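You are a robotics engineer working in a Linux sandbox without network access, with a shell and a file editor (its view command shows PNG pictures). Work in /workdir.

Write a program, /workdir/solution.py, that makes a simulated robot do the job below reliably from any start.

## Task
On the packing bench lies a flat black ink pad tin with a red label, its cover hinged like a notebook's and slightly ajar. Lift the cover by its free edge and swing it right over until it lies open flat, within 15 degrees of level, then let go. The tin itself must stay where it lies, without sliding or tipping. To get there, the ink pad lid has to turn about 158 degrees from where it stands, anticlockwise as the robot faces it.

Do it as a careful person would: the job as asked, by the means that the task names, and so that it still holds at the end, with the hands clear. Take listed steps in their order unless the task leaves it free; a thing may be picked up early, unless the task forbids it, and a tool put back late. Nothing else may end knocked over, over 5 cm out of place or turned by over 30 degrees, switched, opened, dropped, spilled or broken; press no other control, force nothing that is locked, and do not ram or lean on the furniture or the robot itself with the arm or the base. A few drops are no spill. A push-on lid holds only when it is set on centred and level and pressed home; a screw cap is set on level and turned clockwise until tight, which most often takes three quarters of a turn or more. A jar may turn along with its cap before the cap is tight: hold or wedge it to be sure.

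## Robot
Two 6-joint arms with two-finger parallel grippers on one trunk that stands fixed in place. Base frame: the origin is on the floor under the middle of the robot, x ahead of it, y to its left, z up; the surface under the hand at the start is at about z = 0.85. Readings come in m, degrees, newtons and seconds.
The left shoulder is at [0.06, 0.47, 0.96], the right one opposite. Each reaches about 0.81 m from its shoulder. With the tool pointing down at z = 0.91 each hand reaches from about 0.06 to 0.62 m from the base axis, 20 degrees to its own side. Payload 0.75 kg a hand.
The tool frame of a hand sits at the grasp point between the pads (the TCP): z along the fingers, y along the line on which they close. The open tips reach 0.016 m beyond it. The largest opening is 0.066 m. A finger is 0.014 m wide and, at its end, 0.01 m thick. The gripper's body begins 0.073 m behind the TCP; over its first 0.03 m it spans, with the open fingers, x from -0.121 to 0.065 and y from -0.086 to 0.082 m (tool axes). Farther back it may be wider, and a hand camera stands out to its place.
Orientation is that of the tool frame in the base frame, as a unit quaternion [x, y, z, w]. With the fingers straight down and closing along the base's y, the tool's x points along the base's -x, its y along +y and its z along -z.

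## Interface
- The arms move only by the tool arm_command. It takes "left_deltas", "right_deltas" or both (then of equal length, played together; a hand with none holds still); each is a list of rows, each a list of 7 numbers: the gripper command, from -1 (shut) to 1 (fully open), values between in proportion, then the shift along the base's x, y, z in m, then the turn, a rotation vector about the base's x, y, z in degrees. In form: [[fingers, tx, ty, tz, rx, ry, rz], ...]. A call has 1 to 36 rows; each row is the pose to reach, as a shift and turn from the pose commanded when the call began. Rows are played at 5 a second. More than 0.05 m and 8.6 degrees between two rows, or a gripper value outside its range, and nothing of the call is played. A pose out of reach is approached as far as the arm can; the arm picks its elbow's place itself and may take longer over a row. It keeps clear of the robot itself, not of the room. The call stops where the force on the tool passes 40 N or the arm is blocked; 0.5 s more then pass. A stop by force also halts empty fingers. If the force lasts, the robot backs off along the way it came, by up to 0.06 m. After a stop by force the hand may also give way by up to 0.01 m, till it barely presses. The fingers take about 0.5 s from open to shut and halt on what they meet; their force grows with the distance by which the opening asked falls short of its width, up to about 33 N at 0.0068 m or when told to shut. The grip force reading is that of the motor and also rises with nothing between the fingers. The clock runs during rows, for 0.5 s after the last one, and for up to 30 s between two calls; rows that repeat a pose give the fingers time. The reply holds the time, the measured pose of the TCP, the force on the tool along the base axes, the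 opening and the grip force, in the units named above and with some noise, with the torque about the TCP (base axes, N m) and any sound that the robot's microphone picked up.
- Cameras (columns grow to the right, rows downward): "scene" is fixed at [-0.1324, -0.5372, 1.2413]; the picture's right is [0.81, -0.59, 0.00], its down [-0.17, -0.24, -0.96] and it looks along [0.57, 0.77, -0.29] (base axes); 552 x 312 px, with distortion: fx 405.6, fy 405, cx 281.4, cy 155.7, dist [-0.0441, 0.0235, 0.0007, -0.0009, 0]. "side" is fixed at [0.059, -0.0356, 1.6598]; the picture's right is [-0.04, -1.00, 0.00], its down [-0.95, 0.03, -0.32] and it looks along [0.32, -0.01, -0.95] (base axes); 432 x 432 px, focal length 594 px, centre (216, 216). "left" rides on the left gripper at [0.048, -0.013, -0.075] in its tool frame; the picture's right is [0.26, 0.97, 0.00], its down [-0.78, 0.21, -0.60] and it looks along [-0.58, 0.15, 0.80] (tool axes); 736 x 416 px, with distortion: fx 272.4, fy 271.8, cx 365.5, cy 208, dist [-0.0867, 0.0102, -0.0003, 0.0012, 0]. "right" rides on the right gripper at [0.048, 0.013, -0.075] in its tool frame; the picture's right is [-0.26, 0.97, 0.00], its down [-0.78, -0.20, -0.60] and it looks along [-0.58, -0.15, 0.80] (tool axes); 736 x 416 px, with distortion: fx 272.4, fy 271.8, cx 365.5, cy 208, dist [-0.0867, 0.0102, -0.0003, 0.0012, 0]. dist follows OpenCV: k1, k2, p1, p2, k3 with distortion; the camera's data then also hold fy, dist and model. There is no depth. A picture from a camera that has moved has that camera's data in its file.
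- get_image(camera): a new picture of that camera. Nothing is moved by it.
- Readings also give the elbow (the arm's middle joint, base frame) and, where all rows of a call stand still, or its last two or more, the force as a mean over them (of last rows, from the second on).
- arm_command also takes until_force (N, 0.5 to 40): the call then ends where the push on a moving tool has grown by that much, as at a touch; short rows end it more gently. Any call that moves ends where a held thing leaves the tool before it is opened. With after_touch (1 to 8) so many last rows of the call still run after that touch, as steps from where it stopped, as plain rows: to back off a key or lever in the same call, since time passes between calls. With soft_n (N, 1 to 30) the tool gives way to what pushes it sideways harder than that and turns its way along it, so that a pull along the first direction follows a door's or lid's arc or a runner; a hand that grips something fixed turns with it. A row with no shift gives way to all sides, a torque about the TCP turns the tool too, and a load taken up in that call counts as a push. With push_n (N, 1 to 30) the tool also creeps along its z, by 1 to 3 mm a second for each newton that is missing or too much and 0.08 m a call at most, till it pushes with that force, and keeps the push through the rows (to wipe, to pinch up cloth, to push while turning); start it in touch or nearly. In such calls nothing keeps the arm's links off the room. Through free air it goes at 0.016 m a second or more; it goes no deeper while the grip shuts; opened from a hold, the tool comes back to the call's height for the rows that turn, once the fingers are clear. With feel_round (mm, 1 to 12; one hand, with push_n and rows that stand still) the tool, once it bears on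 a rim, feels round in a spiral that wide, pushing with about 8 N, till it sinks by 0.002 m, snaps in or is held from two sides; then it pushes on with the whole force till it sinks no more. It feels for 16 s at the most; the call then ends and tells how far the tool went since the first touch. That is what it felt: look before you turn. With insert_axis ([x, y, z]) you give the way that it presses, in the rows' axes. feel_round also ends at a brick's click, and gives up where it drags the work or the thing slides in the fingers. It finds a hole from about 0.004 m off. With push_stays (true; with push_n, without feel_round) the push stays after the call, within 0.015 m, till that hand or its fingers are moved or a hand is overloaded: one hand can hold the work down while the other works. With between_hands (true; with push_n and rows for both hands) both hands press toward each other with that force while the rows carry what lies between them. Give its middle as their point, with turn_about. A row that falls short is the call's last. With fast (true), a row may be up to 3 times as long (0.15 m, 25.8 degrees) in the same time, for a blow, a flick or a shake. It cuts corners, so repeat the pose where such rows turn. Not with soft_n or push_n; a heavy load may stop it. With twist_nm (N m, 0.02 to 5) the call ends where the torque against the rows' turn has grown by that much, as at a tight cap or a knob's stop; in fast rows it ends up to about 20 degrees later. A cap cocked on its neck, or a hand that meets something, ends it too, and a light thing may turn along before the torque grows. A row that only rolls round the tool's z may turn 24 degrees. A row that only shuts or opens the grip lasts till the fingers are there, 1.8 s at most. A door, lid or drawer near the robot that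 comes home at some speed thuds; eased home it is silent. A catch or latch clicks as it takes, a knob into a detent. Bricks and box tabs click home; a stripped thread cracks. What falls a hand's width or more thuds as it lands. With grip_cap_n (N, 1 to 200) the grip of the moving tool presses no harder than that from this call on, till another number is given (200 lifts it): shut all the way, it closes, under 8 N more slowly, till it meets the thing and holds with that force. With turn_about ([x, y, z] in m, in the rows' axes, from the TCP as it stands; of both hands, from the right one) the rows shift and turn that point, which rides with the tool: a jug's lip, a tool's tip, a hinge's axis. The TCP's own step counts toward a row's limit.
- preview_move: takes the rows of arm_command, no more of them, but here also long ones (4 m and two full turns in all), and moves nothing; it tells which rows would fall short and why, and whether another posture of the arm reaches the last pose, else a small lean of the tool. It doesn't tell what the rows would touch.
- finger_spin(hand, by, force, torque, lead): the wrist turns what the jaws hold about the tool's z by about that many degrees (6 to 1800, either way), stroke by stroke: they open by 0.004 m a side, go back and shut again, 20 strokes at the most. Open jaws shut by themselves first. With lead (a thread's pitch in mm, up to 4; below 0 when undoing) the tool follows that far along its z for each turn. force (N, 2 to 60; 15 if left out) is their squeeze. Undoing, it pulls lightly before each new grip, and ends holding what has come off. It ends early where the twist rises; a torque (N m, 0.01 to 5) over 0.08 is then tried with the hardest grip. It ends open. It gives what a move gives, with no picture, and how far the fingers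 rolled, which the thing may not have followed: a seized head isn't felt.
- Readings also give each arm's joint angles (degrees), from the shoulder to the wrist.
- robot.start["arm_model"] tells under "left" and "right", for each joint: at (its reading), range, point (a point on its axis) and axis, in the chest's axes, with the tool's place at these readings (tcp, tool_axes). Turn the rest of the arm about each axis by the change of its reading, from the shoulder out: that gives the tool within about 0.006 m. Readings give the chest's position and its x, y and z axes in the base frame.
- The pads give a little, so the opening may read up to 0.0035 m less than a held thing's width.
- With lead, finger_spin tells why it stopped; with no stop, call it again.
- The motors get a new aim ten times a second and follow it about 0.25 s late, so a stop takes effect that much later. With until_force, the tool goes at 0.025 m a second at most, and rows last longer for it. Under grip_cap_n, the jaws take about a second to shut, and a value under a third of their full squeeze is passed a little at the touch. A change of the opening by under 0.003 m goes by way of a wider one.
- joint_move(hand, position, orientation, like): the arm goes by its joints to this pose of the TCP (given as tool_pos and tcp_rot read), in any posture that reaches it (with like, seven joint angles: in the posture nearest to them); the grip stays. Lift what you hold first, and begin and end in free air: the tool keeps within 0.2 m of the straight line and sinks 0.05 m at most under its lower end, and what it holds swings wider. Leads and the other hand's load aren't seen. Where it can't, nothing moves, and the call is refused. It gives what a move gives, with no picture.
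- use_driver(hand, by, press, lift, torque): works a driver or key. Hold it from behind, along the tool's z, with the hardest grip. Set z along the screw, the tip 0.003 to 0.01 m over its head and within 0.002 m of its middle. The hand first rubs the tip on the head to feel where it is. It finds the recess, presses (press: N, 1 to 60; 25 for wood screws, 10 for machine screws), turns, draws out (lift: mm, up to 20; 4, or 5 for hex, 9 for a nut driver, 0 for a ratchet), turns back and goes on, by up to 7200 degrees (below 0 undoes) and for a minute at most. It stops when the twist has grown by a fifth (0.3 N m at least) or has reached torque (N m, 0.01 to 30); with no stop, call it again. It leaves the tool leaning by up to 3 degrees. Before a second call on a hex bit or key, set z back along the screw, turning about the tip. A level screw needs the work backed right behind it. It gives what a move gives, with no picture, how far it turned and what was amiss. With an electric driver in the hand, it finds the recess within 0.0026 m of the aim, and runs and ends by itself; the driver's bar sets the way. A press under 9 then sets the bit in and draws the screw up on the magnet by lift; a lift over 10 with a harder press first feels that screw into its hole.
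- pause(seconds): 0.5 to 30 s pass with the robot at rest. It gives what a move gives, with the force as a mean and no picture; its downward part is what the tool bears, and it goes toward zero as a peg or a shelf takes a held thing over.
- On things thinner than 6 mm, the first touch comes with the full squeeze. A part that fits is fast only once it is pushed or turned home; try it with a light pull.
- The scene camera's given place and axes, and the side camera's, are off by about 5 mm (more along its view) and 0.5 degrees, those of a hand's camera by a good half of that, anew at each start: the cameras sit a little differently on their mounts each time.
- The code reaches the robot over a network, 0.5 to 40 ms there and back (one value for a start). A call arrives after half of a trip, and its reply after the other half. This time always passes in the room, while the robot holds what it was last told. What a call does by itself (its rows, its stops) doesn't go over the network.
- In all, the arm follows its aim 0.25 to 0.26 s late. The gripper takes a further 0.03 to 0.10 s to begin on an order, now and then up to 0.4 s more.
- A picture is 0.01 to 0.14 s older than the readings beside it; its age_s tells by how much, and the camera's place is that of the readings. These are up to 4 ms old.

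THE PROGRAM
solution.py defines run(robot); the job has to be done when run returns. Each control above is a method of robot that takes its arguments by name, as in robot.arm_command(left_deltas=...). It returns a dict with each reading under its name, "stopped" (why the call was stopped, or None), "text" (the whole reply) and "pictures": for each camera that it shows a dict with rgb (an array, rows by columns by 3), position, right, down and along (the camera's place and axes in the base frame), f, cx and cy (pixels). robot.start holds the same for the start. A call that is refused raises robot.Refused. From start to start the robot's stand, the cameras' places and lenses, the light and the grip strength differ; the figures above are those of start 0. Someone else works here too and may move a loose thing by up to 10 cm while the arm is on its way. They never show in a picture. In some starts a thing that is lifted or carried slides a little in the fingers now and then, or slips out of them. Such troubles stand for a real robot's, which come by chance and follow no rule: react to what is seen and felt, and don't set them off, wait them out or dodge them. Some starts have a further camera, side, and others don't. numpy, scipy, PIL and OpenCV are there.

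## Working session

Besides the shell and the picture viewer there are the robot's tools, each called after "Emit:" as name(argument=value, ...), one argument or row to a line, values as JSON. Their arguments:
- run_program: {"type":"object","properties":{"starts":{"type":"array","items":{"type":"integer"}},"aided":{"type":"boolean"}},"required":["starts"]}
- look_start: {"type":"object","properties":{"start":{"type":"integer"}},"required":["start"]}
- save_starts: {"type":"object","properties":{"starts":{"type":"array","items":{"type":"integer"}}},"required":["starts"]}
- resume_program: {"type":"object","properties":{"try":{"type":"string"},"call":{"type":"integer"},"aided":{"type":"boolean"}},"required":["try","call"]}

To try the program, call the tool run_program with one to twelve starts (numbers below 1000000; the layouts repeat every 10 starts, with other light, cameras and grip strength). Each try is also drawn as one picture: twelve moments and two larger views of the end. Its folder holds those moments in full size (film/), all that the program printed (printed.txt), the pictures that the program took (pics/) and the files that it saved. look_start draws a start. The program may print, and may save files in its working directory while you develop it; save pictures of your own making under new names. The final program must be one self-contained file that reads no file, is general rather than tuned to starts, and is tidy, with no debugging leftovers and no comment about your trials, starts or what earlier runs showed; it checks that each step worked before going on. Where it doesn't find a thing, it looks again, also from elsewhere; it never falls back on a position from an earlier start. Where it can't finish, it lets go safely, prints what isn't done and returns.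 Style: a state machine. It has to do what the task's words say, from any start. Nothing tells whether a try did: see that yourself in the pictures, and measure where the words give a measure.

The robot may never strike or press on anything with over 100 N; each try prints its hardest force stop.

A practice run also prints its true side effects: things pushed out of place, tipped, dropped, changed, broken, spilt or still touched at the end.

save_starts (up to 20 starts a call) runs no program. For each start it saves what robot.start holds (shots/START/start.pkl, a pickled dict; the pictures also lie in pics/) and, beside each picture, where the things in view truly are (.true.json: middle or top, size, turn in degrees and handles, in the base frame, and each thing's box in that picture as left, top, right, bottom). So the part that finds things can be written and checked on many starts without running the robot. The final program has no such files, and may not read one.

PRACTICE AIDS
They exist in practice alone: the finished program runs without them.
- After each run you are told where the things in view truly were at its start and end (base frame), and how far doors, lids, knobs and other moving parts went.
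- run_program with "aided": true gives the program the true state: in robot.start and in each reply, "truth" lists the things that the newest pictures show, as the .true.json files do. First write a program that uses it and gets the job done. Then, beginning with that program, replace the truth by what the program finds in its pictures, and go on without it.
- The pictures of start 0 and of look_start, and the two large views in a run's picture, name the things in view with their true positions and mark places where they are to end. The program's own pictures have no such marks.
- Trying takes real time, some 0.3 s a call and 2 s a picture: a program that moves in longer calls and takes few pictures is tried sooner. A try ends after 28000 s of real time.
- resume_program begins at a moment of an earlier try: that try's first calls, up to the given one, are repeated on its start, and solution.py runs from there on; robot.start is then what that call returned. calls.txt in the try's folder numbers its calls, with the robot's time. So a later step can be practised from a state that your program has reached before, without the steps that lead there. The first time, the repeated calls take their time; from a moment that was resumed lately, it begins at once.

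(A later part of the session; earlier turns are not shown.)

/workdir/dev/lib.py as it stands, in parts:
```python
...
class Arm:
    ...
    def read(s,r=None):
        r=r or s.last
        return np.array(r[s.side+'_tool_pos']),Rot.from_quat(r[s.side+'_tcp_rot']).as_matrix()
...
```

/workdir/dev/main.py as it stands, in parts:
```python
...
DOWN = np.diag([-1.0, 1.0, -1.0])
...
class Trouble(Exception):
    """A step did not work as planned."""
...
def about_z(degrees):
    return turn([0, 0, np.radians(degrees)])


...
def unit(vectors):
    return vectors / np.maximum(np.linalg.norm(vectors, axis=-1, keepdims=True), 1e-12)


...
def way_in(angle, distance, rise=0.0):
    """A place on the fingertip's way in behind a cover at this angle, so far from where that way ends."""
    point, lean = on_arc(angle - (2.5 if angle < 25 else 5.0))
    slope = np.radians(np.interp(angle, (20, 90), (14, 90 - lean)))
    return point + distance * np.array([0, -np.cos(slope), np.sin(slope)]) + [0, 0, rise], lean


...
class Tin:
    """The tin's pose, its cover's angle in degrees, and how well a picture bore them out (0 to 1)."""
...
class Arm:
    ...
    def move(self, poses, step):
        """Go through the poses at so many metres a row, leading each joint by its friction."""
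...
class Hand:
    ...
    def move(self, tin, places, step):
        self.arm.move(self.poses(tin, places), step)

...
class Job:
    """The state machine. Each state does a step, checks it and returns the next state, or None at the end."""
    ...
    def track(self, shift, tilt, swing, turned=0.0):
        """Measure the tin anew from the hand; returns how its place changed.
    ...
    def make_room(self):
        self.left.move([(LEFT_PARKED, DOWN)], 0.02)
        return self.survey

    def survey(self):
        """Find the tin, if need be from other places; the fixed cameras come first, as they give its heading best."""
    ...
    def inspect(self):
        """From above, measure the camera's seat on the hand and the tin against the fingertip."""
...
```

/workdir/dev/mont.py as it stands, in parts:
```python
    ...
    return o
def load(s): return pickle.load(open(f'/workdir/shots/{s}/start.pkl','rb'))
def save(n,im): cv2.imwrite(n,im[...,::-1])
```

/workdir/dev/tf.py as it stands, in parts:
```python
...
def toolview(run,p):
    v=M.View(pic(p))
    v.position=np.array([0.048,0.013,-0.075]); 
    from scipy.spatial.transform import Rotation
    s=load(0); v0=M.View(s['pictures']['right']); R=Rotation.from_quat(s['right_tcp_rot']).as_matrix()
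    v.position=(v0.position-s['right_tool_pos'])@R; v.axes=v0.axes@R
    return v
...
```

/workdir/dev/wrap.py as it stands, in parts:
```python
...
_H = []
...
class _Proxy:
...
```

Emit:
run_program(
  starts=[40,41,42,43,44,45],
  aided=true,
)

```text
start 40: the program ran to its end; ended at 61 s after 53 calls; force stops 0; side effects: none; picture: runs/010_start40/film.png
truly, at the start (base frame, m): ink pad lid middle [0.36, -0.098, 0.877], turned to 17.4 degrees (shut 0.0, open 175.0); pink tampon box middle [0.555, 0.16, 0.9], turned -87.0 degrees; red ink pad middle [0.36, -0.098, 0.857], turned 0.0 degrees; scale power switch middle [0.489, -0.362, 0.872], turned to -9.0 degrees (shut -9.0, open 9.0); pink tampon box middle [0.57, 0.0, 0.9], turned -99.0 degrees; bench scale tare button middle [0.489, -0.475, 0.869], slid to -0.0 (shut 0.0, open 0.002); bench scale middle [0.575, -0.42, 0.859], turned -90.0 degrees; yellow pad pack middle [0.69, 0.14, 0.904], turned -95.0 degrees; yellow pad pack middle [0.64, 0.32, 0.904], turned -76.0 degrees; blue liner pack middle [0.71, -0.04, 0.891], turned -86.0 degrees
truly, at the end (base frame, m): ink pad lid middle [0.36, -0.024, 0.86], turned to 172.4 degrees (shut 0.0, open 175.0); red ink pad middle [0.36, -0.098, 0.857], turned 0.0 degrees; pink tampon box middle [0.57, 0.0, 0.9], turned -99.0 degrees; scale power switch middle [0.489, -0.362, 0.872], turned to -9.0 degrees (shut -9.0, open 9.0); pink tampon box middle [0.555, 0.16, 0.9], turned -87.0 degrees; yellow pad pack middle [0.64, 0.32, 0.904], turned -76.0 degrees; blue liner pack middle [0.71, -0.04, 0.891], turned -86.0 degrees; bench scale tare button middle [0.489, -0.475, 0.869], slid to -0.0 (shut 0.0, open 0.002); bench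 scale middle [0.575, -0.42, 0.859], turned -90.0 degrees
truly, parts that move: ink pad lid turns from 0 (shut) to 175 (open) degrees: 17.4 at the start, 17.4 to 172.4 on the way, 172.4 at the end; scale power switch turns from -9 (shut) to 9 (open) degrees: -9 at the start, -9 to -9 on the way, -9 at the end; bench scale tare button slides from 0 (shut) to 2 (open) mm: -0 at the start, -0 to -0 on the way, -0 at the end
Done: the cover lies open, 7 degrees from level.
max slide 1.0000000000000009 yaw 0.0 tilt 0
slide [ 0.7 -1.7] seat 1.0 lean 0.0 cpu 4.356081478

start 41: the program ran to its end; ended at 57 s after 53 calls; force stops 0; side effects: none; picture: runs/010_start41/film.png
truly, at the start (base frame, m): ink pad lid middle [0.36, 0.002, 0.877], turned to 17.4 degrees (shut 0.0, open 175.0); red ink pad middle [0.36, 0.002, 0.857], turned 0.0 degrees; scale power switch middle [0.489, -0.262, 0.872], turned to -9.0 degrees (shut -9.0, open 9.0); pink tampon box middle [0.555, 0.26, 0.9], turned -87.0 degrees; pink tampon box middle [0.57, 0.1, 0.9], turned -99.0 degrees; bench scale middle [0.575, -0.32, 0.859], turned -90.0 degrees; yellow pad pack middle [0.69, 0.24, 0.904], turned -95.0 degrees; blue liner pack middle [0.71, 0.06, 0.891], turned -86.0 degrees; yellow pad pack middle [0.64, 0.42, 0.904], turned -76.0 degrees
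truly, at the end (base frame, m): ink pad lid middle [0.361, 0.077, 0.861], turned to 170.4 degrees (shut 0.0, open 175.0); red ink pad middle [0.36, 0.002, 0.857], turned 0.0 degrees; pink tampon box middle [0.57, 0.1, 0.9], turned -99.0 degrees; scale power switch middle [0.489, -0.262, 0.872], turned to -9.0 degrees (shut -9.0, open 9.0); pink tampon box middle [0.555, 0.26, 0.9], turned -87.0 degrees; yellow pad pack middle [0.64, 0.42, 0.904], turned -76.0 degrees; blue liner pack middle [0.71, 0.06, 0.891], turned -86.0 degrees; bench scale middle [0.575, -0.32, 0.859], turned -90.0 degrees
truly, parts that move: ink pad lid turns from 0 (shut) to 175 (open) degrees: 17.4 at the start, 17.4 to 170.4 on the way, 170.4 at the end; scale power switch turns from -9 (shut) to 9 (open) degrees: -9 at the start, -9 to -9 on the way, -9 at the end
Done: the cover lies open, 8 degrees from level.
max slide 1.0000000000000009 yaw 1.0 tilt 0
slide [-1.1 -1.9] seat 1.0 lean 0.0 cpu 4.168141146

start 42: the program ran to its end; ended at 62 s after 54 calls; force stops 0; side effects: none; picture: runs/010_start42/film.png
truly, at the start (base frame, m): ink pad lid middle [0.36, -0.048, 0.877], turned to 17.4 degrees (shut 0.0, open 175.0); red ink pad middle [0.36, -0.048, 0.857], turned 0.0 degrees; pink tampon box middle [0.57, 0.05, 0.9], turned -99.0 degrees; pink tampon box middle [0.555, 0.21, 0.9], turned -87.0 degrees; scale power switch middle [0.489, -0.312, 0.872], turned to -9.0 degrees (shut -9.0, open 9.0); yellow pad pack middle [0.69, 0.19, 0.904], turned -95.0 degrees; blue liner pack middle [0.71, 0.01, 0.891], turned -86.0 degrees; yellow pad pack middle [0.64, 0.37, 0.904], turned -76.0 degrees
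truly, at the end (base frame, m): ink pad lid middle [0.36, 0.027, 0.862], turned to 169.4 degrees (shut 0.0, open 175.0); red ink pad middle [0.36, -0.047, 0.857], turned 0.0 degrees; pink tampon box middle [0.57, 0.05, 0.9], turned -99.0 degrees; scale power switch middle [0.489, -0.312, 0.872], turned to -9.0 degrees (shut -9.0, open 9.0); pink tampon box middle [0.555, 0.21, 0.9], turned -87.0 degrees; yellow pad pack middle [0.64, 0.37, 0.904], turned -76.0 degrees; blue liner pack middle [0.71, 0.01, 0.891], turned -86.0 degrees; bench scale middle [0.575, -0.37, 0.859], turned -90.0 degrees
truly, parts that move: ink pad lid turns from 0 (shut) to 175 (open) degrees: 17.4 at the start, 17.4 to 169.4 on the way, 169.4 at the end; scale power switch turns from -9 (shut) to 9 (open) degrees: -9 at the start, -9 to -9 on the way, -9 at the end
Done: the cover lies open, 10 degrees from level.
max slide 1.0000000000000009 yaw 0.0 tilt 0
slide [ 1.3 -1.7] seat 1.0 lean 0.0 cpu 4.365057523

start 43: the program ran to its end; ended at 69 s after 56 calls; force stops 0; side effects: none; picture: runs/010_start43/film.png
truly, at the start (base frame, m): ink pad lid middle [0.36, -0.098, 0.877], turned to 17.4 degrees (shut 0.0, open 175.0); red ink pad middle [0.36, -0.098, 0.857], turned 0.0 degrees; scale power switch middle [0.489, -0.362, 0.872], turned to -9.0 degrees (shut -9.0, open 9.0); pink tampon box middle [0.555, 0.16, 0.9], turned -87.0 degrees; pink tampon box middle [0.57, 0.0, 0.9], turned -99.0 degrees; bench scale middle [0.575, -0.42, 0.859], turned -90.0 degrees
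truly, at the end (base frame, m): ink pad lid middle [0.36, -0.023, 0.86], turned to 172.2 degrees (shut 0.0, open 175.0); red ink pad middle [0.36, -0.098, 0.857], turned 0.0 degrees; pink tampon box middle [0.57, 0.0, 0.9], turned -99.0 degrees; scale power switch middle [0.489, -0.362, 0.872], turned to -9.0 degrees (shut -9.0, open 9.0); pink tampon box middle [0.555, 0.16, 0.9], turned -87.0 degrees; yellow pad pack middle [0.64, 0.32, 0.904], turned -76.0 degrees; blue liner pack middle [0.71, -0.04, 0.891], turned -86.0 degrees; bench scale middle [0.575, -0.42, 0.859], turned -90.0 degrees
truly, parts that move: ink pad lid turns from 0 (shut) to 175 (open) degrees: 17.4 at the start, 17.4 to 172.2 on the way, 172.2 at the end; scale power switch turns from -9 (shut) to 9 (open) degrees: -9 at the start, -9 to -9 on the way, -9 at the end
Done: the cover lies open, 6 degrees from level.
max slide 1.0000000000000009 yaw 0.0 tilt 0
slide [ 1.6 -2.9] seat 1.0 lean 0.0 cpu 11.006436806

start 44: the program ran to its end; ended at 58 s after 53 calls; force stops 0; side effects: none; picture: runs/010_start44/film.png
truly, at the start (base frame, m): ink pad lid middle [0.36, 0.002, 0.877], turned to 17.4 degrees (shut 0.0, open 175.0); red ink pad middle [0.36, 0.002, 0.857], turned 0.0 degrees; scale power switch middle [0.489, -0.262, 0.872], turned to -9.0 degrees (shut -9.0, open 9.0); pink tampon box middle [0.555, 0.26, 0.9], turned -87.0 degrees; bench scale tare button middle [0.489, -0.375, 0.869], slid to -0.0 (shut 0.0, open 0.002); pink tampon box middle [0.57, 0.1, 0.9], turned -99.0 degrees; bench scale middle [0.575, -0.32, 0.859], turned -90.0 degrees; blue liner pack middle [0.71, 0.06, 0.891], turned -86.0 degrees
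truly, at the end (base frame, m): ink pad lid middle [0.36, 0.077, 0.862], turned to 168.9 degrees (shut 0.0, open 175.0); red ink pad middle [0.36, 0.002, 0.857], turned 0.0 degrees; pink tampon box middle [0.57, 0.1, 0.9], turned -99.0 degrees; scale power switch middle [0.489, -0.262, 0.872], turned to -9.0 degrees (shut -9.0, open 9.0); pink tampon box middle [0.555, 0.26, 0.9], turned -87.0 degrees; yellow pad pack middle [0.64, 0.42, 0.904], turned -76.0 degrees; blue liner pack middle [0.71, 0.06, 0.891], turned -86.0 degrees; bench scale tare button middle [0.489, -0.375, 0.869], slid to -0.0 (shut 0.0, open 0.002); bench scale middle [0.575, -0.32, 0.859], turned -90.0 degrees
truly, parts that move: ink pad lid turns from 0 (shut) to 175 (open) degrees: 17.4 at the start, 17.4 to 168.9 on the way, 168.9 at the end; scale power switch turns from -9 (shut) to 9 (open) degrees: -9 at the start, -9 to -9 on the way, -9 at the end; bench scale tare button slides from 0 (shut) to 2 (open) mm: -0 at the start, -0 to -0 on the way, -0 at the end
Done: the cover lies open, 10 degrees from level.
max slide 1.0 yaw 0.0 tilt 0
slide [ 0.8 -2.6] seat 1.0 lean 0.0 cpu 4.034676923999999

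start 45: the program ran to its end; ended at 60 s after 54 calls; force stops 0; side effects: none; picture: runs/010_start45/film.png
truly, at the start (base frame, m): ink pad lid middle [0.36, -0.048, 0.877], turned to 17.4 degrees (shut 0.0, open 175.0); red ink pad middle [0.36, -0.048, 0.857], turned 0.0 degrees; scale power switch middle [0.489, -0.312, 0.872], turned to -9.0 degrees (shut -9.0, open 9.0); pink tampon box middle [0.555, 0.21, 0.9], turned -87.0 degrees; bench scale middle [0.575, -0.37, 0.859], turned -90.0 degrees; pink tampon box middle [0.57, 0.05, 0.9], turned -99.0 degrees; yellow pad pack middle [0.69, 0.19, 0.904], turned -95.0 degrees; yellow pad pack middle [0.64, 0.37, 0.904], turned -76.0 degrees; blue liner pack middle [0.71, 0.01, 0.891], turned -86.0 degrees; goods-in card middle [0.555, -0.555, 0.85], turned -87.0 degrees
truly, at the end (base frame, m): ink pad lid middle [0.36, 0.028, 0.861], turned to 171.3 degrees (shut 0.0, open 175.0); red ink pad middle [0.361, -0.047, 0.857], turned 0.0 degrees; pink tampon box middle [0.57, 0.05, 0.9], turned -99.0 degrees; scale power switch middle [0.489, -0.312, 0.872], turned to -9.0 degrees (shut -9.0, open 9.0); pink tampon box middle [0.555, 0.21, 0.9], turned -87.0 degrees; yellow pad pack middle [0.64, 0.37, 0.904], turned -76.0 degrees; blue liner pack middle [0.71, 0.01, 0.891], turned -86.0 degrees; bench scale middle [0.575, -0.37, 0.859], turned -90.0 degrees
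truly, parts that move: ink pad lid turns from 0 (shut) to 175 (open) degrees: 17.4 at the start, 17.4 to 171.3 on the way, 171.3 at the end; scale power switch turns from -9 (shut) to 9 (open) degrees: -9 at the start, -9 to -9 on the way, -9 at the end
Done: the cover lies open, 8 degrees from level.
max slide 1.4142135623730963 yaw 0.0 tilt 0
slide [ 2.  -1.8] seat 1.0 lean 0.0 cpu 4.1143756069999995
```

View /workdir/runs/010_start43/film.png

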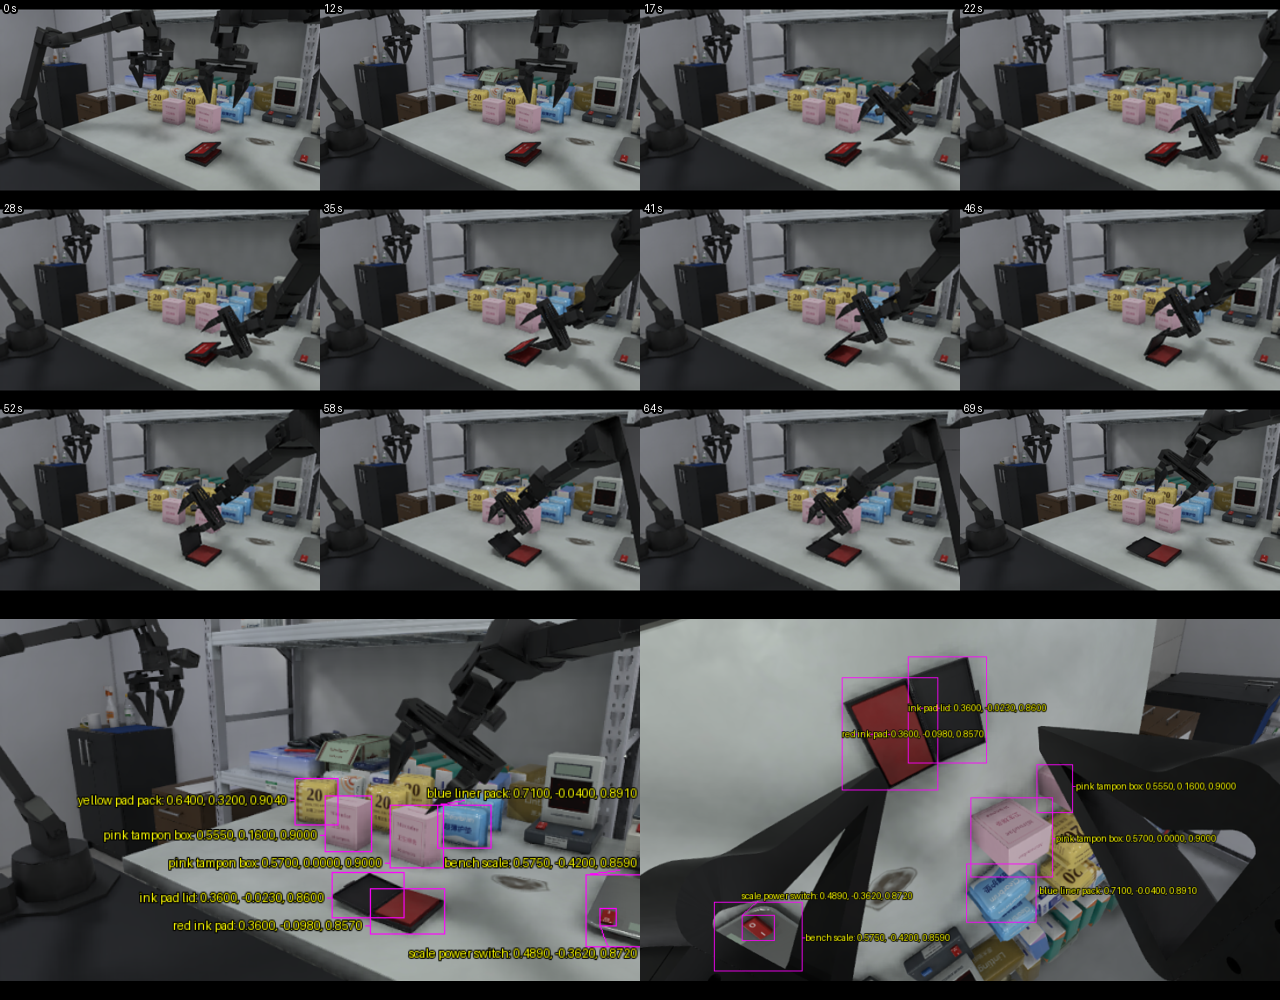

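```bash
cd /workdir/runs/010_start43; cut -c1-200 calls.txt | head -20; grep TRK dev.txt | cut -c1-220
```

```text
1 4.8 s arm_command
2 4.9 s get_image
3 11.5 s get_image
4 13.9 s arm_command
5 13.9 s get_image
6 16.5 s arm_command
7 16.6 s get_image
8 18.5 s arm_command
9 18.5 s get_image
10 20.8 s arm_command
11 20.8 s get_image
12 22.2 s arm_command
13 23.5 s arm_command
14 23.6 s get_image
15 24.9 s arm_command
16 26.0 s arm_command
17 27.1 s arm_command
18 28.4 s arm_command
19 28.5 s get_image
20 29.8 s arm_command
TRK  18.5-> 17.3 q1.00 d8.1 P [380.6 -76.  861.8] off [-2.6 -0.2 -0.2 -0.1 -0.1 -1.4] rn [   3.6 -145.5   28.9] {'lid': 17.4, 'tin': ([0.36, -0.098, 0.857], 0.0, 0)}
TRK  17.3-> 17.1 q0.98 d4.8 P [378.9 -71.6 862.9] off [-2.  -0.1 -0.1 -0.2 -0.5 -0.8] rn [  -1.6 -125.     7.5] {'lid': 17.4, 'tin': ([0.36, -0.098, 0.857], 0.0, 0)}
TRK  17.1-> 17.2 q0.99 d1.5 P [379.  -70.8 861.7] off [-1.9 -0.  -0.  -0.2 -0.7 -0.7] rn [ -0.4 -94.9  -5.9] {'lid': 17.4, 'tin': ([0.36, -0.098, 0.857], 0.0, 0)}
TRK  17.2-> 17.2 q0.98 d0.3 P [378.8 -71.1 861.6] off [-1.8 -0.1 -0.1 -0.2 -0.7 -0.6] rn [  0.7 -82.7  -4.4] {'lid': 17.4, 'tin': ([0.36, -0.098, 0.857], 0.0, 0)}
TRK  17.2-> 17.1 q0.95 d0.3 P [378.7 -70.9 861.4] off [-1.8 -0.1 -0.1 -0.2 -0.7 -0.6] rn [ -0.4 -63.6  -4. ] {'lid': 17.4, 'tin': ([0.36, -0.098, 0.857], 0.0, 0)}
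TRK  30.0-> 28.7 q1.00 d0.5 P [379.  -71.3 861.2] off [-1.8 -0.1 -0.1 -0.1 -0.7 -0.6] rn [  0.4 -67.    0.1] {'lid': 29.1, 'tin': ([0.36, -0.098, 0.857], 0.0, 0)}
TRK  45.0-> 44.8 q0.98 d0.2 P [378.8 -71.3 861.3] off [-1.9 -0.1 -0.1 -0.1 -0.7 -0.6] rn [ -0.3 -70.2   0.9] {'lid': 45.5, 'tin': ([0.36, -0.099, 0.857], 0.0, 0)}
TRK  65.0-> 65.2 q0.99 d1.8 P [379.3 -73.  861.2] off [-1.9 -0.1 -0.1 -0.1 -0.7 -0.6] rn [  0.5 -66.    3.4] {'lid': 65.7, 'tin': ([0.36, -0.099, 0.857], 0.0, 0)}
TRK  90.0-> 90.0 q0.99 d1.5 P [379.7 -72.1 860.1] off [-1.9 -0.1 -0.1 -0.1 -0.7 -0.6] rn [ -0.6 -66.7   5.6] {'lid': 90.7, 'tin': ([0.36, -0.098, 0.857], 0.0, 0)}
TRK 115.0->114.7 q0.93 d0.9 P [380.  -72.6 859.5] off [-1.8 -0.1 -0.1 -0.1 -0.7 -0.6] rn [  0.4 -64.    5.4] {'lid': 115.5, 'tin': ([0.36, -0.098, 0.857], 0.0, 0)}
TRK 140.0->141.2 q1.00 d1.1 P [380.6 -73.5 859.8] off [-1.8 -0.1 -0.1 -0.1 -0.7 -0.6] rn [  0.6 -64.1   4.3] {'lid': 141.3, 'tin': ([0.36, -0.098, 0.857], 0.0, 0)}
TRK 160.0->160.1 q1.00 d0.6 P [380.1 -73.7 860. ] off [-1.8 -0.1 -0.1 -0.1 -0.7 -0.7] rn [  0.4 -62.1   1.3] {'lid': 159.9, 'tin': ([0.36, -0.098, 0.857], 0.0, 0)}
TRK 170.1->172.1 q1.00 d0.3 P [380.3 -73.9 860.1] off [-1.8 -0.1 -0.1 -0.1 -0.7 -0.7] rn [ -0.6 -61.8  -0.5] {'lid': 171.9, 'tin': ([0.36, -0.098, 0.857], 0.0, 0)}
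TRK 172.1->173.8 q0.99 d3.0 P [378.  -72.6 858.9] off [-1.7 -0.  -0.  -0.  -0.8 -0.7] rn [ -45.9   27.9 -121. ] {'lid': 172.2, 'tin': ([0.36, -0.098, 0.857], 0.0, 0)}
```

```bash
cd /workdir/dev; cat > scen.py <<'E'


# ---- development scenarios (appended after wrap.py)
import os
SCEN = __SCEN__
def _which(robot):
    key = tuple(np.round(robot.start['right_tool_pos'], 4))
    return key
class _NoSide(_Proxy):
    def __init__(s, r):
        s._r = r
        s.start = dict(r.start); s.start['pictures'] = {k: v for k, v in r.start['pictures'].items() if k != 'side'}
def _push(robot, path, lean):
    job = Job(_Proxy(robot)); job.make_room(); job.survey(); job.inspect()
    job.hand.move(job.tin, [way_in(job.tin.angle, 0.065, 0.04)], 0.02); job.track(0.012, 3.0, 2.0)
    job.hand.move(job.tin, [way_in(job.tin.angle, 0.055, 0.018)], 0.012); job.track(0.008, 2.0, 2.0)
    job.hand.move(job.tin, [((path[0][0], path[0][1], 0.07), lean)], 0.02)
    job.hand.move(job.tin, [((path[0][0], path[0][1], 0.01), lean)], 0.007)
    job.hand.move(job.tin, [((*path[0], -0.004), lean)], 0.004)
    for p in path[1:]:
        job.hand.move(job.tin, [((*p, -0.004), lean)], 0.005)
    back = np.array(path[-1]) + 0.012 * unit(np.array(path[-2]) - path[-1])
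    job.hand.move(job.tin, [((*back, 0.0), lean)], 0.005)
    job.hand.move(job.tin, [((*back, 0.10), lean)], 0.015)
    job.hand.arm.move([(np.array([0.31, -0.2, 1.06]), DOWN)], 0.02)
    fresh = Job(_Proxy(robot))
    for new, old in ((fresh.left, job.left), (fresh.hand.arm, job.hand.arm)):
        new.joints, new.commanded, new.sag, new.lead = old.joints, old.commanded, old.sag, old.lead
    _H.clear()
    return fresh
def _once(job, name, when, act):
    orig = getattr(job, name); done = []
    def f(*a, **k):
        r = orig(*a, **k)
        if not done and when(*a):
            done.append(1); act()
        return r
    f.__name__ = name
    setattr(job, name, f)
def _raise(): raise Trouble('forced')
def run(robot):
    import io, contextlib
    buf = io.StringIO(); t0 = time.process_time()
    here = os.getcwd()
    try:
        n = int(open('/tmp/scen_counter').read()) if False else None
    except Exception: n = None
    sc = SCEN[int(round(abs(robot.start['right_tool_pos'][0] * 1e4)))] if isinstance(SCEN, dict) else SCEN
    try:
        with contextlib.redirect_stdout(buf):
            print('scenario', sc, here)
            job = _push(robot, *sc['push']) if 'push' in sc else Job((_NoSide if sc.get('noside') else _Proxy)(robot))
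            for g in sc.get('fail', ()):
                _once(job, 'carry', lambda goal, stroke, g=g: goal == g, _raise)
            if 'shift' in sc:
                name, d, yaw = sc['shift']
                def act(): job.tin = Tin(job.tin.position + d, about_z(yaw) @ job.tin.axes, job.tin.angle)
                _once(job, name, lambda *a: True, act)
            job.run()
            if _H: print('max slide %.1f' % (max(np.linalg.norm(np.array(h[0]) - _H[0][0]) for h in _H) * 1000), 'yaw', max(abs(h[1] - _H[0][1]) for h in _H), 'tilt', max(h[2] for h in _H), 'at', _H[0])
            print('slide', job.slide * 1000, 'seat', job.hand.seat_quality, 'lean', job.hand.least_lean, 'cpu %.0f' % (time.process_time() - t0))
    finally:
        open('dev.txt', 'w').write(buf.getvalue()); pickle.dump(_LOG, open('log.pkl', 'wb'))
        print('\n'.join(l for l in buf.getvalue().split('\n') if not l.startswith(('TRK', '   mv'))))
E
cat > mk.py <<'E'
import sys, pickle
def build(scen):
    table = {}
    for s, sc in scen.items():
        st = pickle.load(open(f'/workdir/shots/{s}/start.pkl', 'rb'))
        k = int(round(abs(st['right_tool_pos'][0] * 1e4))); assert k not in table; table[k] = sc
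    src = open('/workdir/dev/main.py').read() + open('/workdir/dev/wrap.py').read() + open('/workdir/dev/scen.py').read().replace('__SCEN__', repr(table))
    src = src.replace("SCEN[int(round(abs(robot.start['right_tool_pos'][0] * 1e4)))]", "SCEN[min(SCEN, key=lambda k: abs(k - robot.start['right_tool_pos'][0] * 1e4))]")
    open('/workdir/solution.py', 'w').write(src); print(table)
E
python - <<'E'
import sys; sys.path.insert(0,'/workdir/dev')
from mk import build
build({0:dict(noside=True, fail=(45.,)), 1:dict(fail=(30.,90.)), 2:dict(fail=(65.,140.)), 3:dict(fail=(115.,160.)), 6:dict(noside=True, shift=('inspect',(0.05,0.06,0),12)), 5:dict(shift=('survey',(-0.07,-0.07,0),-20))})
E
```

```text
{3125: {'noside': True, 'fail': (45.0,)}, 3463: {'fail': (30.0, 90.0)}, 3199: {'fail': (65.0, 140.0)}, 2991: {'fail': (115.0, 160.0)}, 3874: {'noside': True, 'shift': ('inspect', (0.05, 0.06, 0), 12)}, 3291: {'shift': ('survey', (-0.07, -0.07, 0), -20)}}
```

Emit:
run_program(
  starts=[0,1,2,3,5,6],
  aided=true,
)

```text
start 0: the program ran to its end; ended at 86 s after 74 calls; force stops 0; side effects: none; picture: runs/011_start0/film.png
truly, at the start (base frame, m): ink pad lid middle [0.36, -0.098, 0.877], turned to 17.4 degrees (shut 0.0, open 175.0); red ink pad middle [0.36, -0.098, 0.857], turned 0.0 degrees; pink tampon box middle [0.555, 0.16, 0.9], turned -87.0 degrees; pink tampon box middle [0.57, 0.0, 0.9], turned -99.0 degrees; scale power switch middle [0.489, -0.362, 0.872], turned to -9.0 degrees (shut -9.0, open 9.0); yellow pad pack middle [0.69, 0.14, 0.904], turned -95.0 degrees; yellow pad pack middle [0.64, 0.32, 0.904], turned -76.0 degrees; blue liner pack middle [0.71, -0.04, 0.891], turned -86.0 degrees; bench scale middle [0.575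, -0.42, 0.859], turned -90.0 degrees
truly, at the end (base frame, m): ink pad lid middle [0.36, -0.024, 0.861], turned to 171.2 degrees (shut 0.0, open 175.0); red ink pad middle [0.36, -0.099, 0.857], turned 0.0 degrees; pink tampon box middle [0.57, 0.0, 0.9], turned -99.0 degrees; scale power switch middle [0.489, -0.362, 0.872], turned to -9.0 degrees (shut -9.0, open 9.0); pink tampon box middle [0.555, 0.16, 0.9], turned -87.0 degrees; yellow pad pack middle [0.64, 0.32, 0.904], turned -76.0 degrees; blue liner pack middle [0.71, -0.04, 0.891], turned -86.0 degrees; bench scale middle [0.575, -0.42, 0.859], turned -90.0 degrees
truly, parts that move: ink pad lid turns from 0 (shut) to 175 (open) degrees: 17.4 at the start, 17.4 to 171.2 on the way, 171.2 at the end; scale power switch turns from -9 (shut) to 9 (open) degrees: -9 at the start, -9 to -9 on the way, -9 at the end
scenario {'noside': True, 'fail': (45.0,)} /workdir/runs/011_start0
swing: forced
Done: the cover lies open, 8 degrees from level.
max slide 2.0 yaw 0.0 tilt 0 at ([0.36, -0.098, 0.857], 0.0, 0)
slide [ 0.8 -2.8] seat 1.0 lean 0.0 cpu 9

start 1: the program ran to its end; ended at 107 s after 95 calls; force stops 0; side effects: none; picture: runs/011_start1/film.png
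truly, at the start (base frame, m): ink pad lid middle [0.36, 0.002, 0.877], turned to 17.4 degrees (shut 0.0, open 175.0); red ink pad middle [0.36, 0.002, 0.857], turned 0.0 degrees; pink tampon box middle [0.555, 0.26, 0.9], turned -87.0 degrees; pink tampon box middle [0.57, 0.1, 0.9], turned -99.0 degrees; yellow pad pack middle [0.69, 0.24, 0.904], turned -95.0 degrees; yellow pad pack middle [0.64, 0.42, 0.904], turned -76.0 degrees; bench scale middle [0.575, -0.32, 0.859], turned -90.0 degrees; blue liner pack middle [0.71, 0.06, 0.891], turned -86.0 degrees
truly, at the end (base frame, m): ink pad lid middle [0.361, 0.077, 0.858], turned to 175.0 degrees (shut 0.0, open 175.0); red ink pad middle [0.361, 0.002, 0.857], turned 0.0 degrees; pink tampon box middle [0.57, 0.1, 0.9], turned -99.0 degrees; scale power switch middle [0.489, -0.262, 0.872], turned to -9.0 degrees (shut -9.0, open 9.0); pink tampon box middle [0.555, 0.26, 0.9], turned -87.0 degrees; yellow pad pack middle [0.64, 0.42, 0.904], turned -76.0 degrees; blue liner pack middle [0.71, 0.06, 0.891], turned -86.0 degrees; bench scale middle [0.575, -0.32, 0.859], turned -90.0 degrees
truly, parts that move: ink pad lid turns from 0 (shut) to 175 (open) degrees: 17.4 at the start, 17.4 to 175 on the way, 175 at the end; scale power switch turns from -9 (shut) to 9 (open) degrees: -9 at the start, -9 to -9 on the way, -9 at the end
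scenario {'fail': (30.0, 90.0)} /workdir/runs/011_start1
swing: forced
swing: forced
Done: the cover lies open, 4 degrees from level.
max slide 1.7 yaw 0.0 tilt 1 at ([0.36, 0.002, 0.857], 0.0, 0)
slide [ 0.1 -2.9] seat 1.0 lean 0.0 cpu 11

start 2: the program ran to its end; ended at 112 s after 95 calls; force stops 0; side effects: none; picture: runs/011_start2/film.png
truly, at the start (base frame, m): ink pad lid middle [0.36, -0.048, 0.877], turned to 17.4 degrees (shut 0.0, open 175.0); red ink pad middle [0.36, -0.048, 0.857], turned 0.0 degrees; pink tampon box middle [0.555, 0.21, 0.9], turned -87.0 degrees; scale power switch middle [0.489, -0.312, 0.872], turned to -9.0 degrees (shut -9.0, open 9.0); pink tampon box middle [0.57, 0.05, 0.9], turned -99.0 degrees; bench scale middle [0.575, -0.37, 0.859], turned -90.0 degrees; yellow pad pack middle [0.69, 0.19, 0.904], turned -95.0 degrees; yellow pad pack middle [0.64, 0.37, 0.904], turned -76.0 degrees; blue liner pack middle [0.71, 0.01, 0.891], turned -86.0 degrees
truly, at the end (base frame, m): ink pad lid middle [0.36, 0.027, 0.862], turned to 169.5 degrees (shut 0.0, open 175.0); red ink pad middle [0.36, -0.048, 0.857], turned 0.0 degrees; pink tampon box middle [0.57, 0.05, 0.9], turned -99.0 degrees; scale power switch middle [0.489, -0.312, 0.872], turned to -9.0 degrees (shut -9.0, open 9.0); pink tampon box middle [0.555, 0.21, 0.9], turned -87.0 degrees; yellow pad pack middle [0.64, 0.37, 0.904], turned -76.0 degrees; blue liner pack middle [0.71, 0.01, 0.891], turned -86.0 degrees; bench scale middle [0.575, -0.37, 0.859], turned -90.0 degrees
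truly, parts that move: ink pad lid turns from 0 (shut) to 175 (open) degrees: 17.4 at the start, 17.4 to 169.5 on the way, 169.5 at the end; scale power switch turns from -9 (shut) to 9 (open) degrees: -9 at the start, -9 to -9 on the way, -9 at the end
scenario {'fail': (65.0, 140.0)} /workdir/runs/011_start2
swing: forced
swing: forced
Done: the cover lies open, 10 degrees from level.
max slide 1.0 yaw 0.0 tilt 0 at ([0.36, -0.048, 0.857], 0.0, 0)
slide [-1.2 -2.1] seat 1.0 lean 0.0 cpu 16

start 3: the program ran to its end; ended at 117 s after 97 calls; force stops 0; side effects: none; picture: runs/011_start3/film.png
truly, at the start (base frame, m): ink pad lid middle [0.36, -0.098, 0.877], turned to 17.4 degrees (shut 0.0, open 175.0); red ink pad middle [0.36, -0.098, 0.857], turned 0.0 degrees; pink tampon box middle [0.57, 0.0, 0.9], turned -99.0 degrees; pink tampon box middle [0.555, 0.16, 0.9], turned -87.0 degrees; scale power switch middle [0.489, -0.362, 0.872], turned to -9.0 degrees (shut -9.0, open 9.0); bench scale tare button middle [0.489, -0.475, 0.869], slid to -0.0 (shut 0.0, open 0.002); yellow pad pack middle [0.69, 0.14, 0.904], turned -95.0 degrees; bench scale middle [0.575, -0.42, 0.859], turned -90.0 degrees
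truly, at the end (base frame, m): ink pad lid middle [0.361, -0.024, 0.864], turned to 167.1 degrees (shut 0.0, open 175.0); red ink pad middle [0.361, -0.098, 0.857], turned 0.0 degrees; pink tampon box middle [0.57, 0.0, 0.9], turned -99.0 degrees; scale power switch middle [0.489, -0.362, 0.872], turned to -9.0 degrees (shut -9.0, open 9.0); pink tampon box middle [0.555, 0.16, 0.9], turned -87.0 degrees; yellow pad pack middle [0.64, 0.32, 0.904], turned -76.0 degrees; bench scale tare button middle [0.489, -0.475, 0.869], slid to -0.0 (shut 0.0, open 0.002); bench scale middle [0.575, -0.42, 0.859], turned -90.0 degrees; blue liner pack middle [0.71, -0.04, 0.891], turned -86.0 degrees
truly, parts that move: ink pad lid turns from 0 (shut) to 175 (open) degrees: 17.4 at the start, 17.4 to 167.1 on the way, 167.1 at the end; scale power switch turns from -9 (shut) to 9 (open) degrees: -9 at the start, -9 to -9 on the way, -9 at the end; bench scale tare button slides from 0 (shut) to 2 (open) mm: -0 at the start, -0 to -0 on the way, -0 at the end
scenario {'fail': (115.0, 160.0)} /workdir/runs/011_start3
swing: forced
swing: forced
Done: the cover lies open, 12 degrees from level.
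max slide 1.4 yaw 1.0 tilt 0 at ([0.36, -0.098, 0.857], 0.0, 0)
slide [ 1.9 -0.2] seat 1.0 lean 0.0 cpu 20

start 5: the program ran to its end; ended at 63 s after 58 calls; force stops 0; side effects: none; picture: runs/011_start5/film.png
truly, at the start (base frame, m): ink pad lid middle [0.36, -0.048, 0.877], turned to 17.4 degrees (shut 0.0, open 175.0); red ink pad middle [0.36, -0.048, 0.857], turned 0.0 degrees; scale power switch middle [0.489, -0.312, 0.872], turned to -9.0 degrees (shut -9.0, open 9.0); pink tampon box middle [0.57, 0.05, 0.9], turned -99.0 degrees; pink tampon box middle [0.555, 0.21, 0.9], turned -87.0 degrees; bench scale middle [0.575, -0.37, 0.859], turned -90.0 degrees; blue liner pack middle [0.71, 0.01, 0.891], turned -86.0 degrees
truly, at the end (base frame, m): ink pad lid middle [0.36, 0.027, 0.861], turned to 170.2 degrees (shut 0.0, open 175.0); red ink pad middle [0.36, -0.048, 0.857], turned 0.0 degrees; pink tampon box middle [0.57, 0.05, 0.9], turned -99.0 degrees; scale power switch middle [0.489, -0.312, 0.872], turned to -9.0 degrees (shut -9.0, open 9.0); pink tampon box middle [0.555, 0.21, 0.9], turned -87.0 degrees; yellow pad pack middle [0.64, 0.37, 0.904], turned -76.0 degrees; blue liner pack middle [0.71, 0.01, 0.891], turned -86.0 degrees; bench scale middle [0.575, -0.37, 0.859], turned -90.0 degrees
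truly, parts that move: ink pad lid turns from 0 (shut) to 175 (open) degrees: 17.4 at the start, 17.4 to 170.2 on the way, 170.2 at the end; scale power switch turns from -9 (shut) to 9 (open) degrees: -9 at the start, -9 to -9 on the way, -9 at the end
scenario {'shift': ('survey', (-0.07, -0.07, 0), -20)} /workdir/runs/011_start5
inspect: the tin is no longer where it was seen
Done: the cover lies open, 9 degrees from level.
max slide 1.0 yaw 0.0 tilt 0 at ([0.36, -0.048, 0.857], 0.0, 0)
slide [ 0.6 -1.6] seat 1.0 lean 0.0 cpu 6

start 6: the program ran to its end; ended at 74 s after 63 calls; force stops 0; side effects: none; picture: runs/011_start6/film.png
truly, at the start (base frame, m): ink pad lid middle [0.36, -0.098, 0.877], turned to 17.4 degrees (shut 0.0, open 175.0); scale power switch middle [0.489, -0.362, 0.872], turned to -9.0 degrees (shut -9.0, open 9.0); red ink pad middle [0.36, -0.098, 0.857], turned 0.0 degrees; bench scale middle [0.575, -0.42, 0.859], turned -90.0 degrees; pink tampon box middle [0.57, 0.0, 0.9], turned -99.0 degrees; pink tampon box middle [0.555, 0.16, 0.9], turned -87.0 degrees; goods-in card middle [0.555, -0.605, 0.85], turned -87.0 degrees; printer power switch middle [0.79, -0.37, 0.929], turned to -9.0 degrees (shut -9.0, open 9.0); blue liner pack middle [0.71, -0.04, 0.891], turned -86.0 degrees; print key middle [0.788, -0.446, 0.928], slid to -0.0 (shut 0.0, open 0.003); yellow pad pack middle [0.69, 0.14, 0.904], turned -95.0 degrees; printer lid latch middle [0.81, -0.41, 0.937], slid to -0.0 (shut 0.0, open 0.007)
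truly, at the end (base frame, m): ink pad lid middle [0.361, -0.023, 0.861], turned to 170.9 degrees (shut 0.0, open 175.0); red ink pad middle [0.361, -0.098, 0.857], turned 0.0 degrees; pink tampon box middle [0.57, 0.0, 0.9], turned -99.0 degrees; scale power switch middle [0.489, -0.362, 0.872], turned to -9.0 degrees (shut -9.0, open 9.0); pink tampon box middle [0.555, 0.16, 0.9], turned -87.0 degrees; yellow pad pack middle [0.64, 0.32, 0.904], turned -76.0 degrees; blue liner pack middle [0.71, -0.04, 0.891], turned -86.0 degrees; bench scale middle [0.575, -0.42, 0.859], turned -90.0 degrees
truly, parts that move: ink pad lid turns from 0 (shut) to 175 (open) degrees: 17.4 at the start, 17.4 to 170.9 on the way, 170.9 at the end; scale power switch turns from -9 (shut) to 9 (open) degrees: -9 at the start, -9 to -9 on the way, -9 at the end; printer power switch turns from -9 (shut) to 9 (open) degrees: -9 at the start, -9 to -9 on the way, -9 at the end; print key slides from 0 (shut) to 3 (open) mm: -0 at the start, -0 to -0 on the way, -0 at the end; printer lid latch slides from 0 (shut) to 7 (open) mm: -0 at the start, -0 to -0 on the way, -0 at the end; reader power switch turns from -9 (shut) to 9 (open) degrees: -9 at the start, -9 to -9 on the way, -9 at the end; reader clear key slides from 0 (shut) to 3 (open) mm: -0 at the start, -0 to -0 on the way, -0 at the end
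scenario {'noside': True, 'shift': ('inspect', (0.05, 0.06, 0), 12)} /workdir/runs/011_start6
approach: the hand camera does not show the tin as expected
Done: the cover lies open, 9 degrees from level.
max slide 1.4 yaw 0.0 tilt 0 at ([0.36, -0.098, 0.857], 0.0, 0)
slide [ 0.3 -1.7] seat 1.0 lean 0.0 cpu 8
```

```bash
cd /workdir/runs; tail -22 011_start1/dev.txt | cut -c1-230; echo; tail -26 011_start3/dev.txt | cut -c1-230
```

```text
   mv [ 0.  -5.6 69.1] err [-0.5 -0.   0.2] sag [-0.1  0.3 -1.4 -0.7  0.8  0.5] lead [ 0.2  0.9 -0.4 -0.1 -0.1  0.1]
   mv [ 0.  -1.7 66. ] err [-0.9  0.5 -0. ] sag [-0.2  0.2 -1.3 -0.6  0.7 -0. ] lead [ 0.2  0.9 -0.4  0.1 -0.1 -0.1]
TRK  88.8-> 89.0 q0.99 d0.5 P [371.7  40.6 868. ] off [-3.  -0.7 -0.7  6.3  1.1 -0.7] rn [ -1.2 -66.8   0.3] {'lid': 90.6, 'tin': ([0.361, 0.002, 0.857], 0.0, 0)}
   mv [ 0.  10.7 64.6] err [ 1.6 -0.3 -0.7] sag [-0.1  0.2 -1.3 -0.6  0.9  0.2] lead [ 0.2  0.9 -0.4 -0.1  0.1  0.1]
   mv [ 0.  21.7 61.2] err [ 0.2 -1.  -1.8] sag [-0.   0.2 -1.6 -0.8  1.1  0.5] lead [ 0.2  0.9 -0.4 -0.1  0.1  0.1]
   mv [ 0.  31.9 56. ] err [-0.1 -0.2  0.3] sag [ 0.   0.2 -1.6 -1.   1.   0.5] lead [ 0.2  0.9 -0.4 -0.1  0.1  0.1]
TRK 115.0->115.4 q0.97 d1.7 P [371.9  39.2 866.9] off [-3.  -0.7 -0.7  6.3  1.1 -0.8] rn [ -0.1 -65.9   5.2] {'lid': 116.5, 'tin': ([0.361, 0.002, 0.857], 0.0, 0)}
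   mv [ 0.  42.8 47.5] err [-1.5 -1.9 -1.9] sag [-0.1  0.4 -2.  -0.8  1.1  0.6] lead [ 0.2  0.9 -0.4  0.   0.1  0.1]
   mv [ 0.  51.3 37.3] err [1.2 0.9 1. ] sag [-0.   0.2 -1.7 -0.7  0.9  0.4] lead [ 0.2  0.9 -0.3 -0.1  0.   0. ]
TRK 140.0->140.6 q1.00 d1.0 P [372.4  38.4 867.1] off [-2.9 -0.7 -0.7  6.3  1.  -0.7] rn [  0.4 -65.2   4.3] {'lid': 141.4, 'tin': ([0.361, 0.002, 0.857], 0.0, 0)}
   mv [ 0.  56.  28.8] err [-0.9 -0.9 -0.7] sag [-0.1  0.4 -2.  -0.4  1.1  0.1] lead [ 0.2  0.9 -0.4  0.   0.1 -0. ]
   mv [ 0.  59.3 20.2] err [ 0.5  0.3 -0.8] sag [-0.1  0.3 -1.8 -0.2  1.1 -0. ] lead [ 0.2  0.9 -0.4 -0.   0.1  0. ]
TRK 160.0->160.9 q1.00 d0.2 P [372.6  38.3 867. ] off [-2.9 -0.7 -0.7  6.3  1.  -0.7] rn [  0.1 -62.9   1.2] {'lid': 161.7, 'tin': ([0.361, 0.002, 0.857], 0.0, 0)}
   mv [ 0.  60.5 15.1] err [1.4 1.1 3.1] sag [-0.2  0.4 -1.7 -0.1  1.2 -0.1] lead [ 0.2  0.9 -0.4 -0.  -0.  -0.1]
   mv [ 0.  61.2 10.9] err [-1.5 -1.1 -4.9] sag [-0.1  0.1 -1.8 -0.4  1.1  0.2] lead [ 0.2  0.9 -0.2 -0.1 -0.1  0. ]
TRK 170.0->175.3 q1.00 d0.9 P [371.8  38.7 867. ] off [-2.9 -0.7 -0.7  6.3  1.  -0.7] rn [ -1.2 -60.5  -1.1] {'lid': 175.0, 'tin': ([0.361, 0.003, 0.858], 0.0, 1)}
   mv [-1.2 58.2 26. ] err [-0.2  1.3 -4.1] sag [-0.2 -0.2 -1.8 -0.4  1.4  0.2] lead [ 0.2 -0.9 -0.4 -0.1  0.1  0.1]
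   mv [-50. -40. 110.] err [ 0.9 -0.7  3.3] sag [-0.2 -0.1 -1.7 -0.3  1.3  0.1] lead [ 0.2 -0.8  0.4  0.1 -0.1 -0.1]
TRK 175.3->175.7 q0.99 d3.9 P [368.6  40.6 865.8] off [-2.8 -0.6 -0.6  6.4  0.9 -0.8] rn [ -46.2   33.7 -116.5] {'lid': 175.0, 'tin': ([0.361, 0.002, 0.857], 0.0, 0)}
Done: the cover lies open, 4 degrees from level.
max slide 1.7 yaw 0.0 tilt 1 at ([0.36, 0.002, 0.857], 0.0, 0)
slide [ 0.1 -2.9] seat 1.0 lean 0.0 cpu 11

TRK 160.0->161.1 q0.96 d0.2 P [366.  -60.5 851. ] off [ 0.9  0.5  0.5 -0.3 -2.5 -0.1] rn [  1.1 -61.8  -0.3] {'lid': 161.0, 'tin': ([0.361, -0.098, 0.857], 0.0, 0)}
swing: forced
   mv [-45. -90. 125.] err [ 1.7 -1.4  5.5] sag [ 0.1 -0.2 -1.1 -0.5  0.6  0.3] lead [-0.1 -0.6  0.4  0.1 -0.1 -0.1]
   mv [  0.   14.2 110.9] err [-0.4 -1.9 -1.1] sag [ 0.1 -0.1 -1.3 -0.4  0.7  0.1] lead [ 0.2  0.9 -0.4  0.1  0.1 -0.1]
TRK 161.6->162.7 q1.00 d18.1 P [372.5 -68.1 847.8] off [-0.4  0.8  0.8  0.1 -2.3 -1.5] rn [ -0.2 -48.5 -99.5] {'lid': 161.3, 'tin': ([0.361, -0.098, 0.857], 0.0, 0)}
   mv [ 0.  21.3 80.7] err [-0.5  0.7 -0.2] sag [ 0.1 -0.1 -1.3 -0.4  0.7  0.2] lead [-0.2 -0.9  0.4  0.1 -0.1 -0. ]
TRK 162.7->162.3 q0.97 d5.2 P [368.3 -65.2 848.8] off [ 0.3  0.7  0.7 -0.2 -2.2 -0.8] rn [ -0.9 -45.9 -70.6] {'lid': 161.3, 'tin': ([0.361, -0.098, 0.857], 0.0, 0)}
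   mv [ 0.  36.8 46.1] err [-1.9  0.3 -0.9] sag [ 0.  -0.2 -1.4 -0.7  0.5  0.4] lead [ 0.2  0.9  0.3 -0.  -0.1  0. ]
TRK 162.3->162.4 q0.98 d1.0 P [368.5 -66.1 849. ] off [ 0.2  0.7  0.7 -0.2 -2.3 -0.9] rn [ -1.4 -49.2 -31. ] {'lid': 161.3, 'tin': ([0.361, -0.098, 0.857], 0.0, 0)}
   mv [ 0.  40.9 41.6] err [ 0.1  0.2 -0.3] sag [ 0.  -0.2 -1.4 -0.7  0.6  0.5] lead [ 0.2  0.9 -0.4 -0.1 -0.1  0.1]
   mv [ 0.  45.  37.2] err [-0.9  0.1  0.6] sag [-0.1 -0.  -1.5 -0.5  0.8  0.4] lead [ 0.1  0.9 -0.4  0.1 -0.  -0.1]
TRK 162.4->162.5 q1.00 d0.4 P [368.8 -66.4 849.2] off [ 0.1  0.7  0.7 -0.2 -2.2 -1. ] rn [ -0.9 -54.4 -22.4] {'lid': 161.3, 'tin': ([0.361, -0.098, 0.857], 0.0, 0)}
   mv [ 0.  48.4 33.4] err [0.9 0.9 0.3] sag [-0.1 -0.1 -1.5 -0.8  1.   0.6] lead [ 0.2  0.9 -0.4  0.   0.   0. ]
   mv [ 0.  51.8 29.8] err [ 0.4 -0.7  0.1] sag [-0.1 -0.  -1.6 -0.8  1.1  0.7] lead [ 0.2  0.9 -0.4 -0.1 -0.1  0.1]
   mv [ 0.  55.2 26.1] err [0.3 0.  0.1] sag [-0.  -0.1 -1.4 -0.7  0.8  0.6] lead [ 0.2  0.9 -0.3  0.1 -0.1  0.1]
   mv [ 0.  58.6 22.4] err [-0.7 -0.4 -0.4] sag [ 0.  -0.1 -1.4 -0.7  0.6  0.6] lead [ 0.2  0.9 -0.4  0.1 -0.1 -0.1]
TRK 162.5->162.5 q1.00 d0.4 P [368.4 -66.4 849.1] off [ 0.2  0.7  0.7 -0.2 -2.2 -1. ] rn [ -0.4 -62.1  -3.5] {'lid': 161.3, 'tin': ([0.361, -0.098, 0.857], 0.0, 0)}
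   mv [ 0.  59.9 18. ] err [ 0.3 -0.   0.5] sag [ 0.1 -0.1 -1.4 -0.9  0.5  0.8] lead [ 0.2  0.9 -0.4  0.  -0.1 -0. ]
   mv [ 0.  60.8 13.7] err [-0.3  0.3 -0.6] sag [ 0.  -0.2 -1.4 -0.8  0.5  0.7] lead [ 0.2  0.9 -0.4  0.1 -0.1 -0.1]
TRK 167.0->167.8 q1.00 d0.2 P [368.5 -66.3 849.3] off [ 0.2  0.7  0.7 -0.2 -2.2 -1. ] rn [ -0.4 -62.4   0.2] {'lid': 166.7, 'tin': ([0.361, -0.098, 0.857], 0.0, 0)}
   mv [-0.4 59.  33. ] err [ 2.1 -0.8 -2.9] sag [ 0.2 -0.4 -1.3 -0.8  0.7  0.9] lead [-0.2 -0.9 -0.4 -0.1  0.1  0.1]
   mv [-50. -40. 110.] err [ 2.  -0.4  5.5] sag [ 0.1 -0.3 -1.2 -0.5  0.7  0.5] lead [-0.2 -0.6  0.4  0.1  0.1 -0.1]
TRK 167.8->168.4 q1.00 d4.1 P [367.6 -62.3 848.9] off [ 0.3  0.7  0.7 -0.1 -2.4 -0.9] rn [ -47.9   19.4 -122.1] {'lid': 167.1, 'tin': ([0.361, -0.098, 0.857], 0.0, 0)}
Done: the cover lies open, 12 degrees from level.
max slide 1.4 yaw 1.0 tilt 0 at ([0.36, -0.098, 0.857], 0.0, 0)
slide [ 1.9 -0.2] seat 1.0 lean 0.0 cpu 20
```

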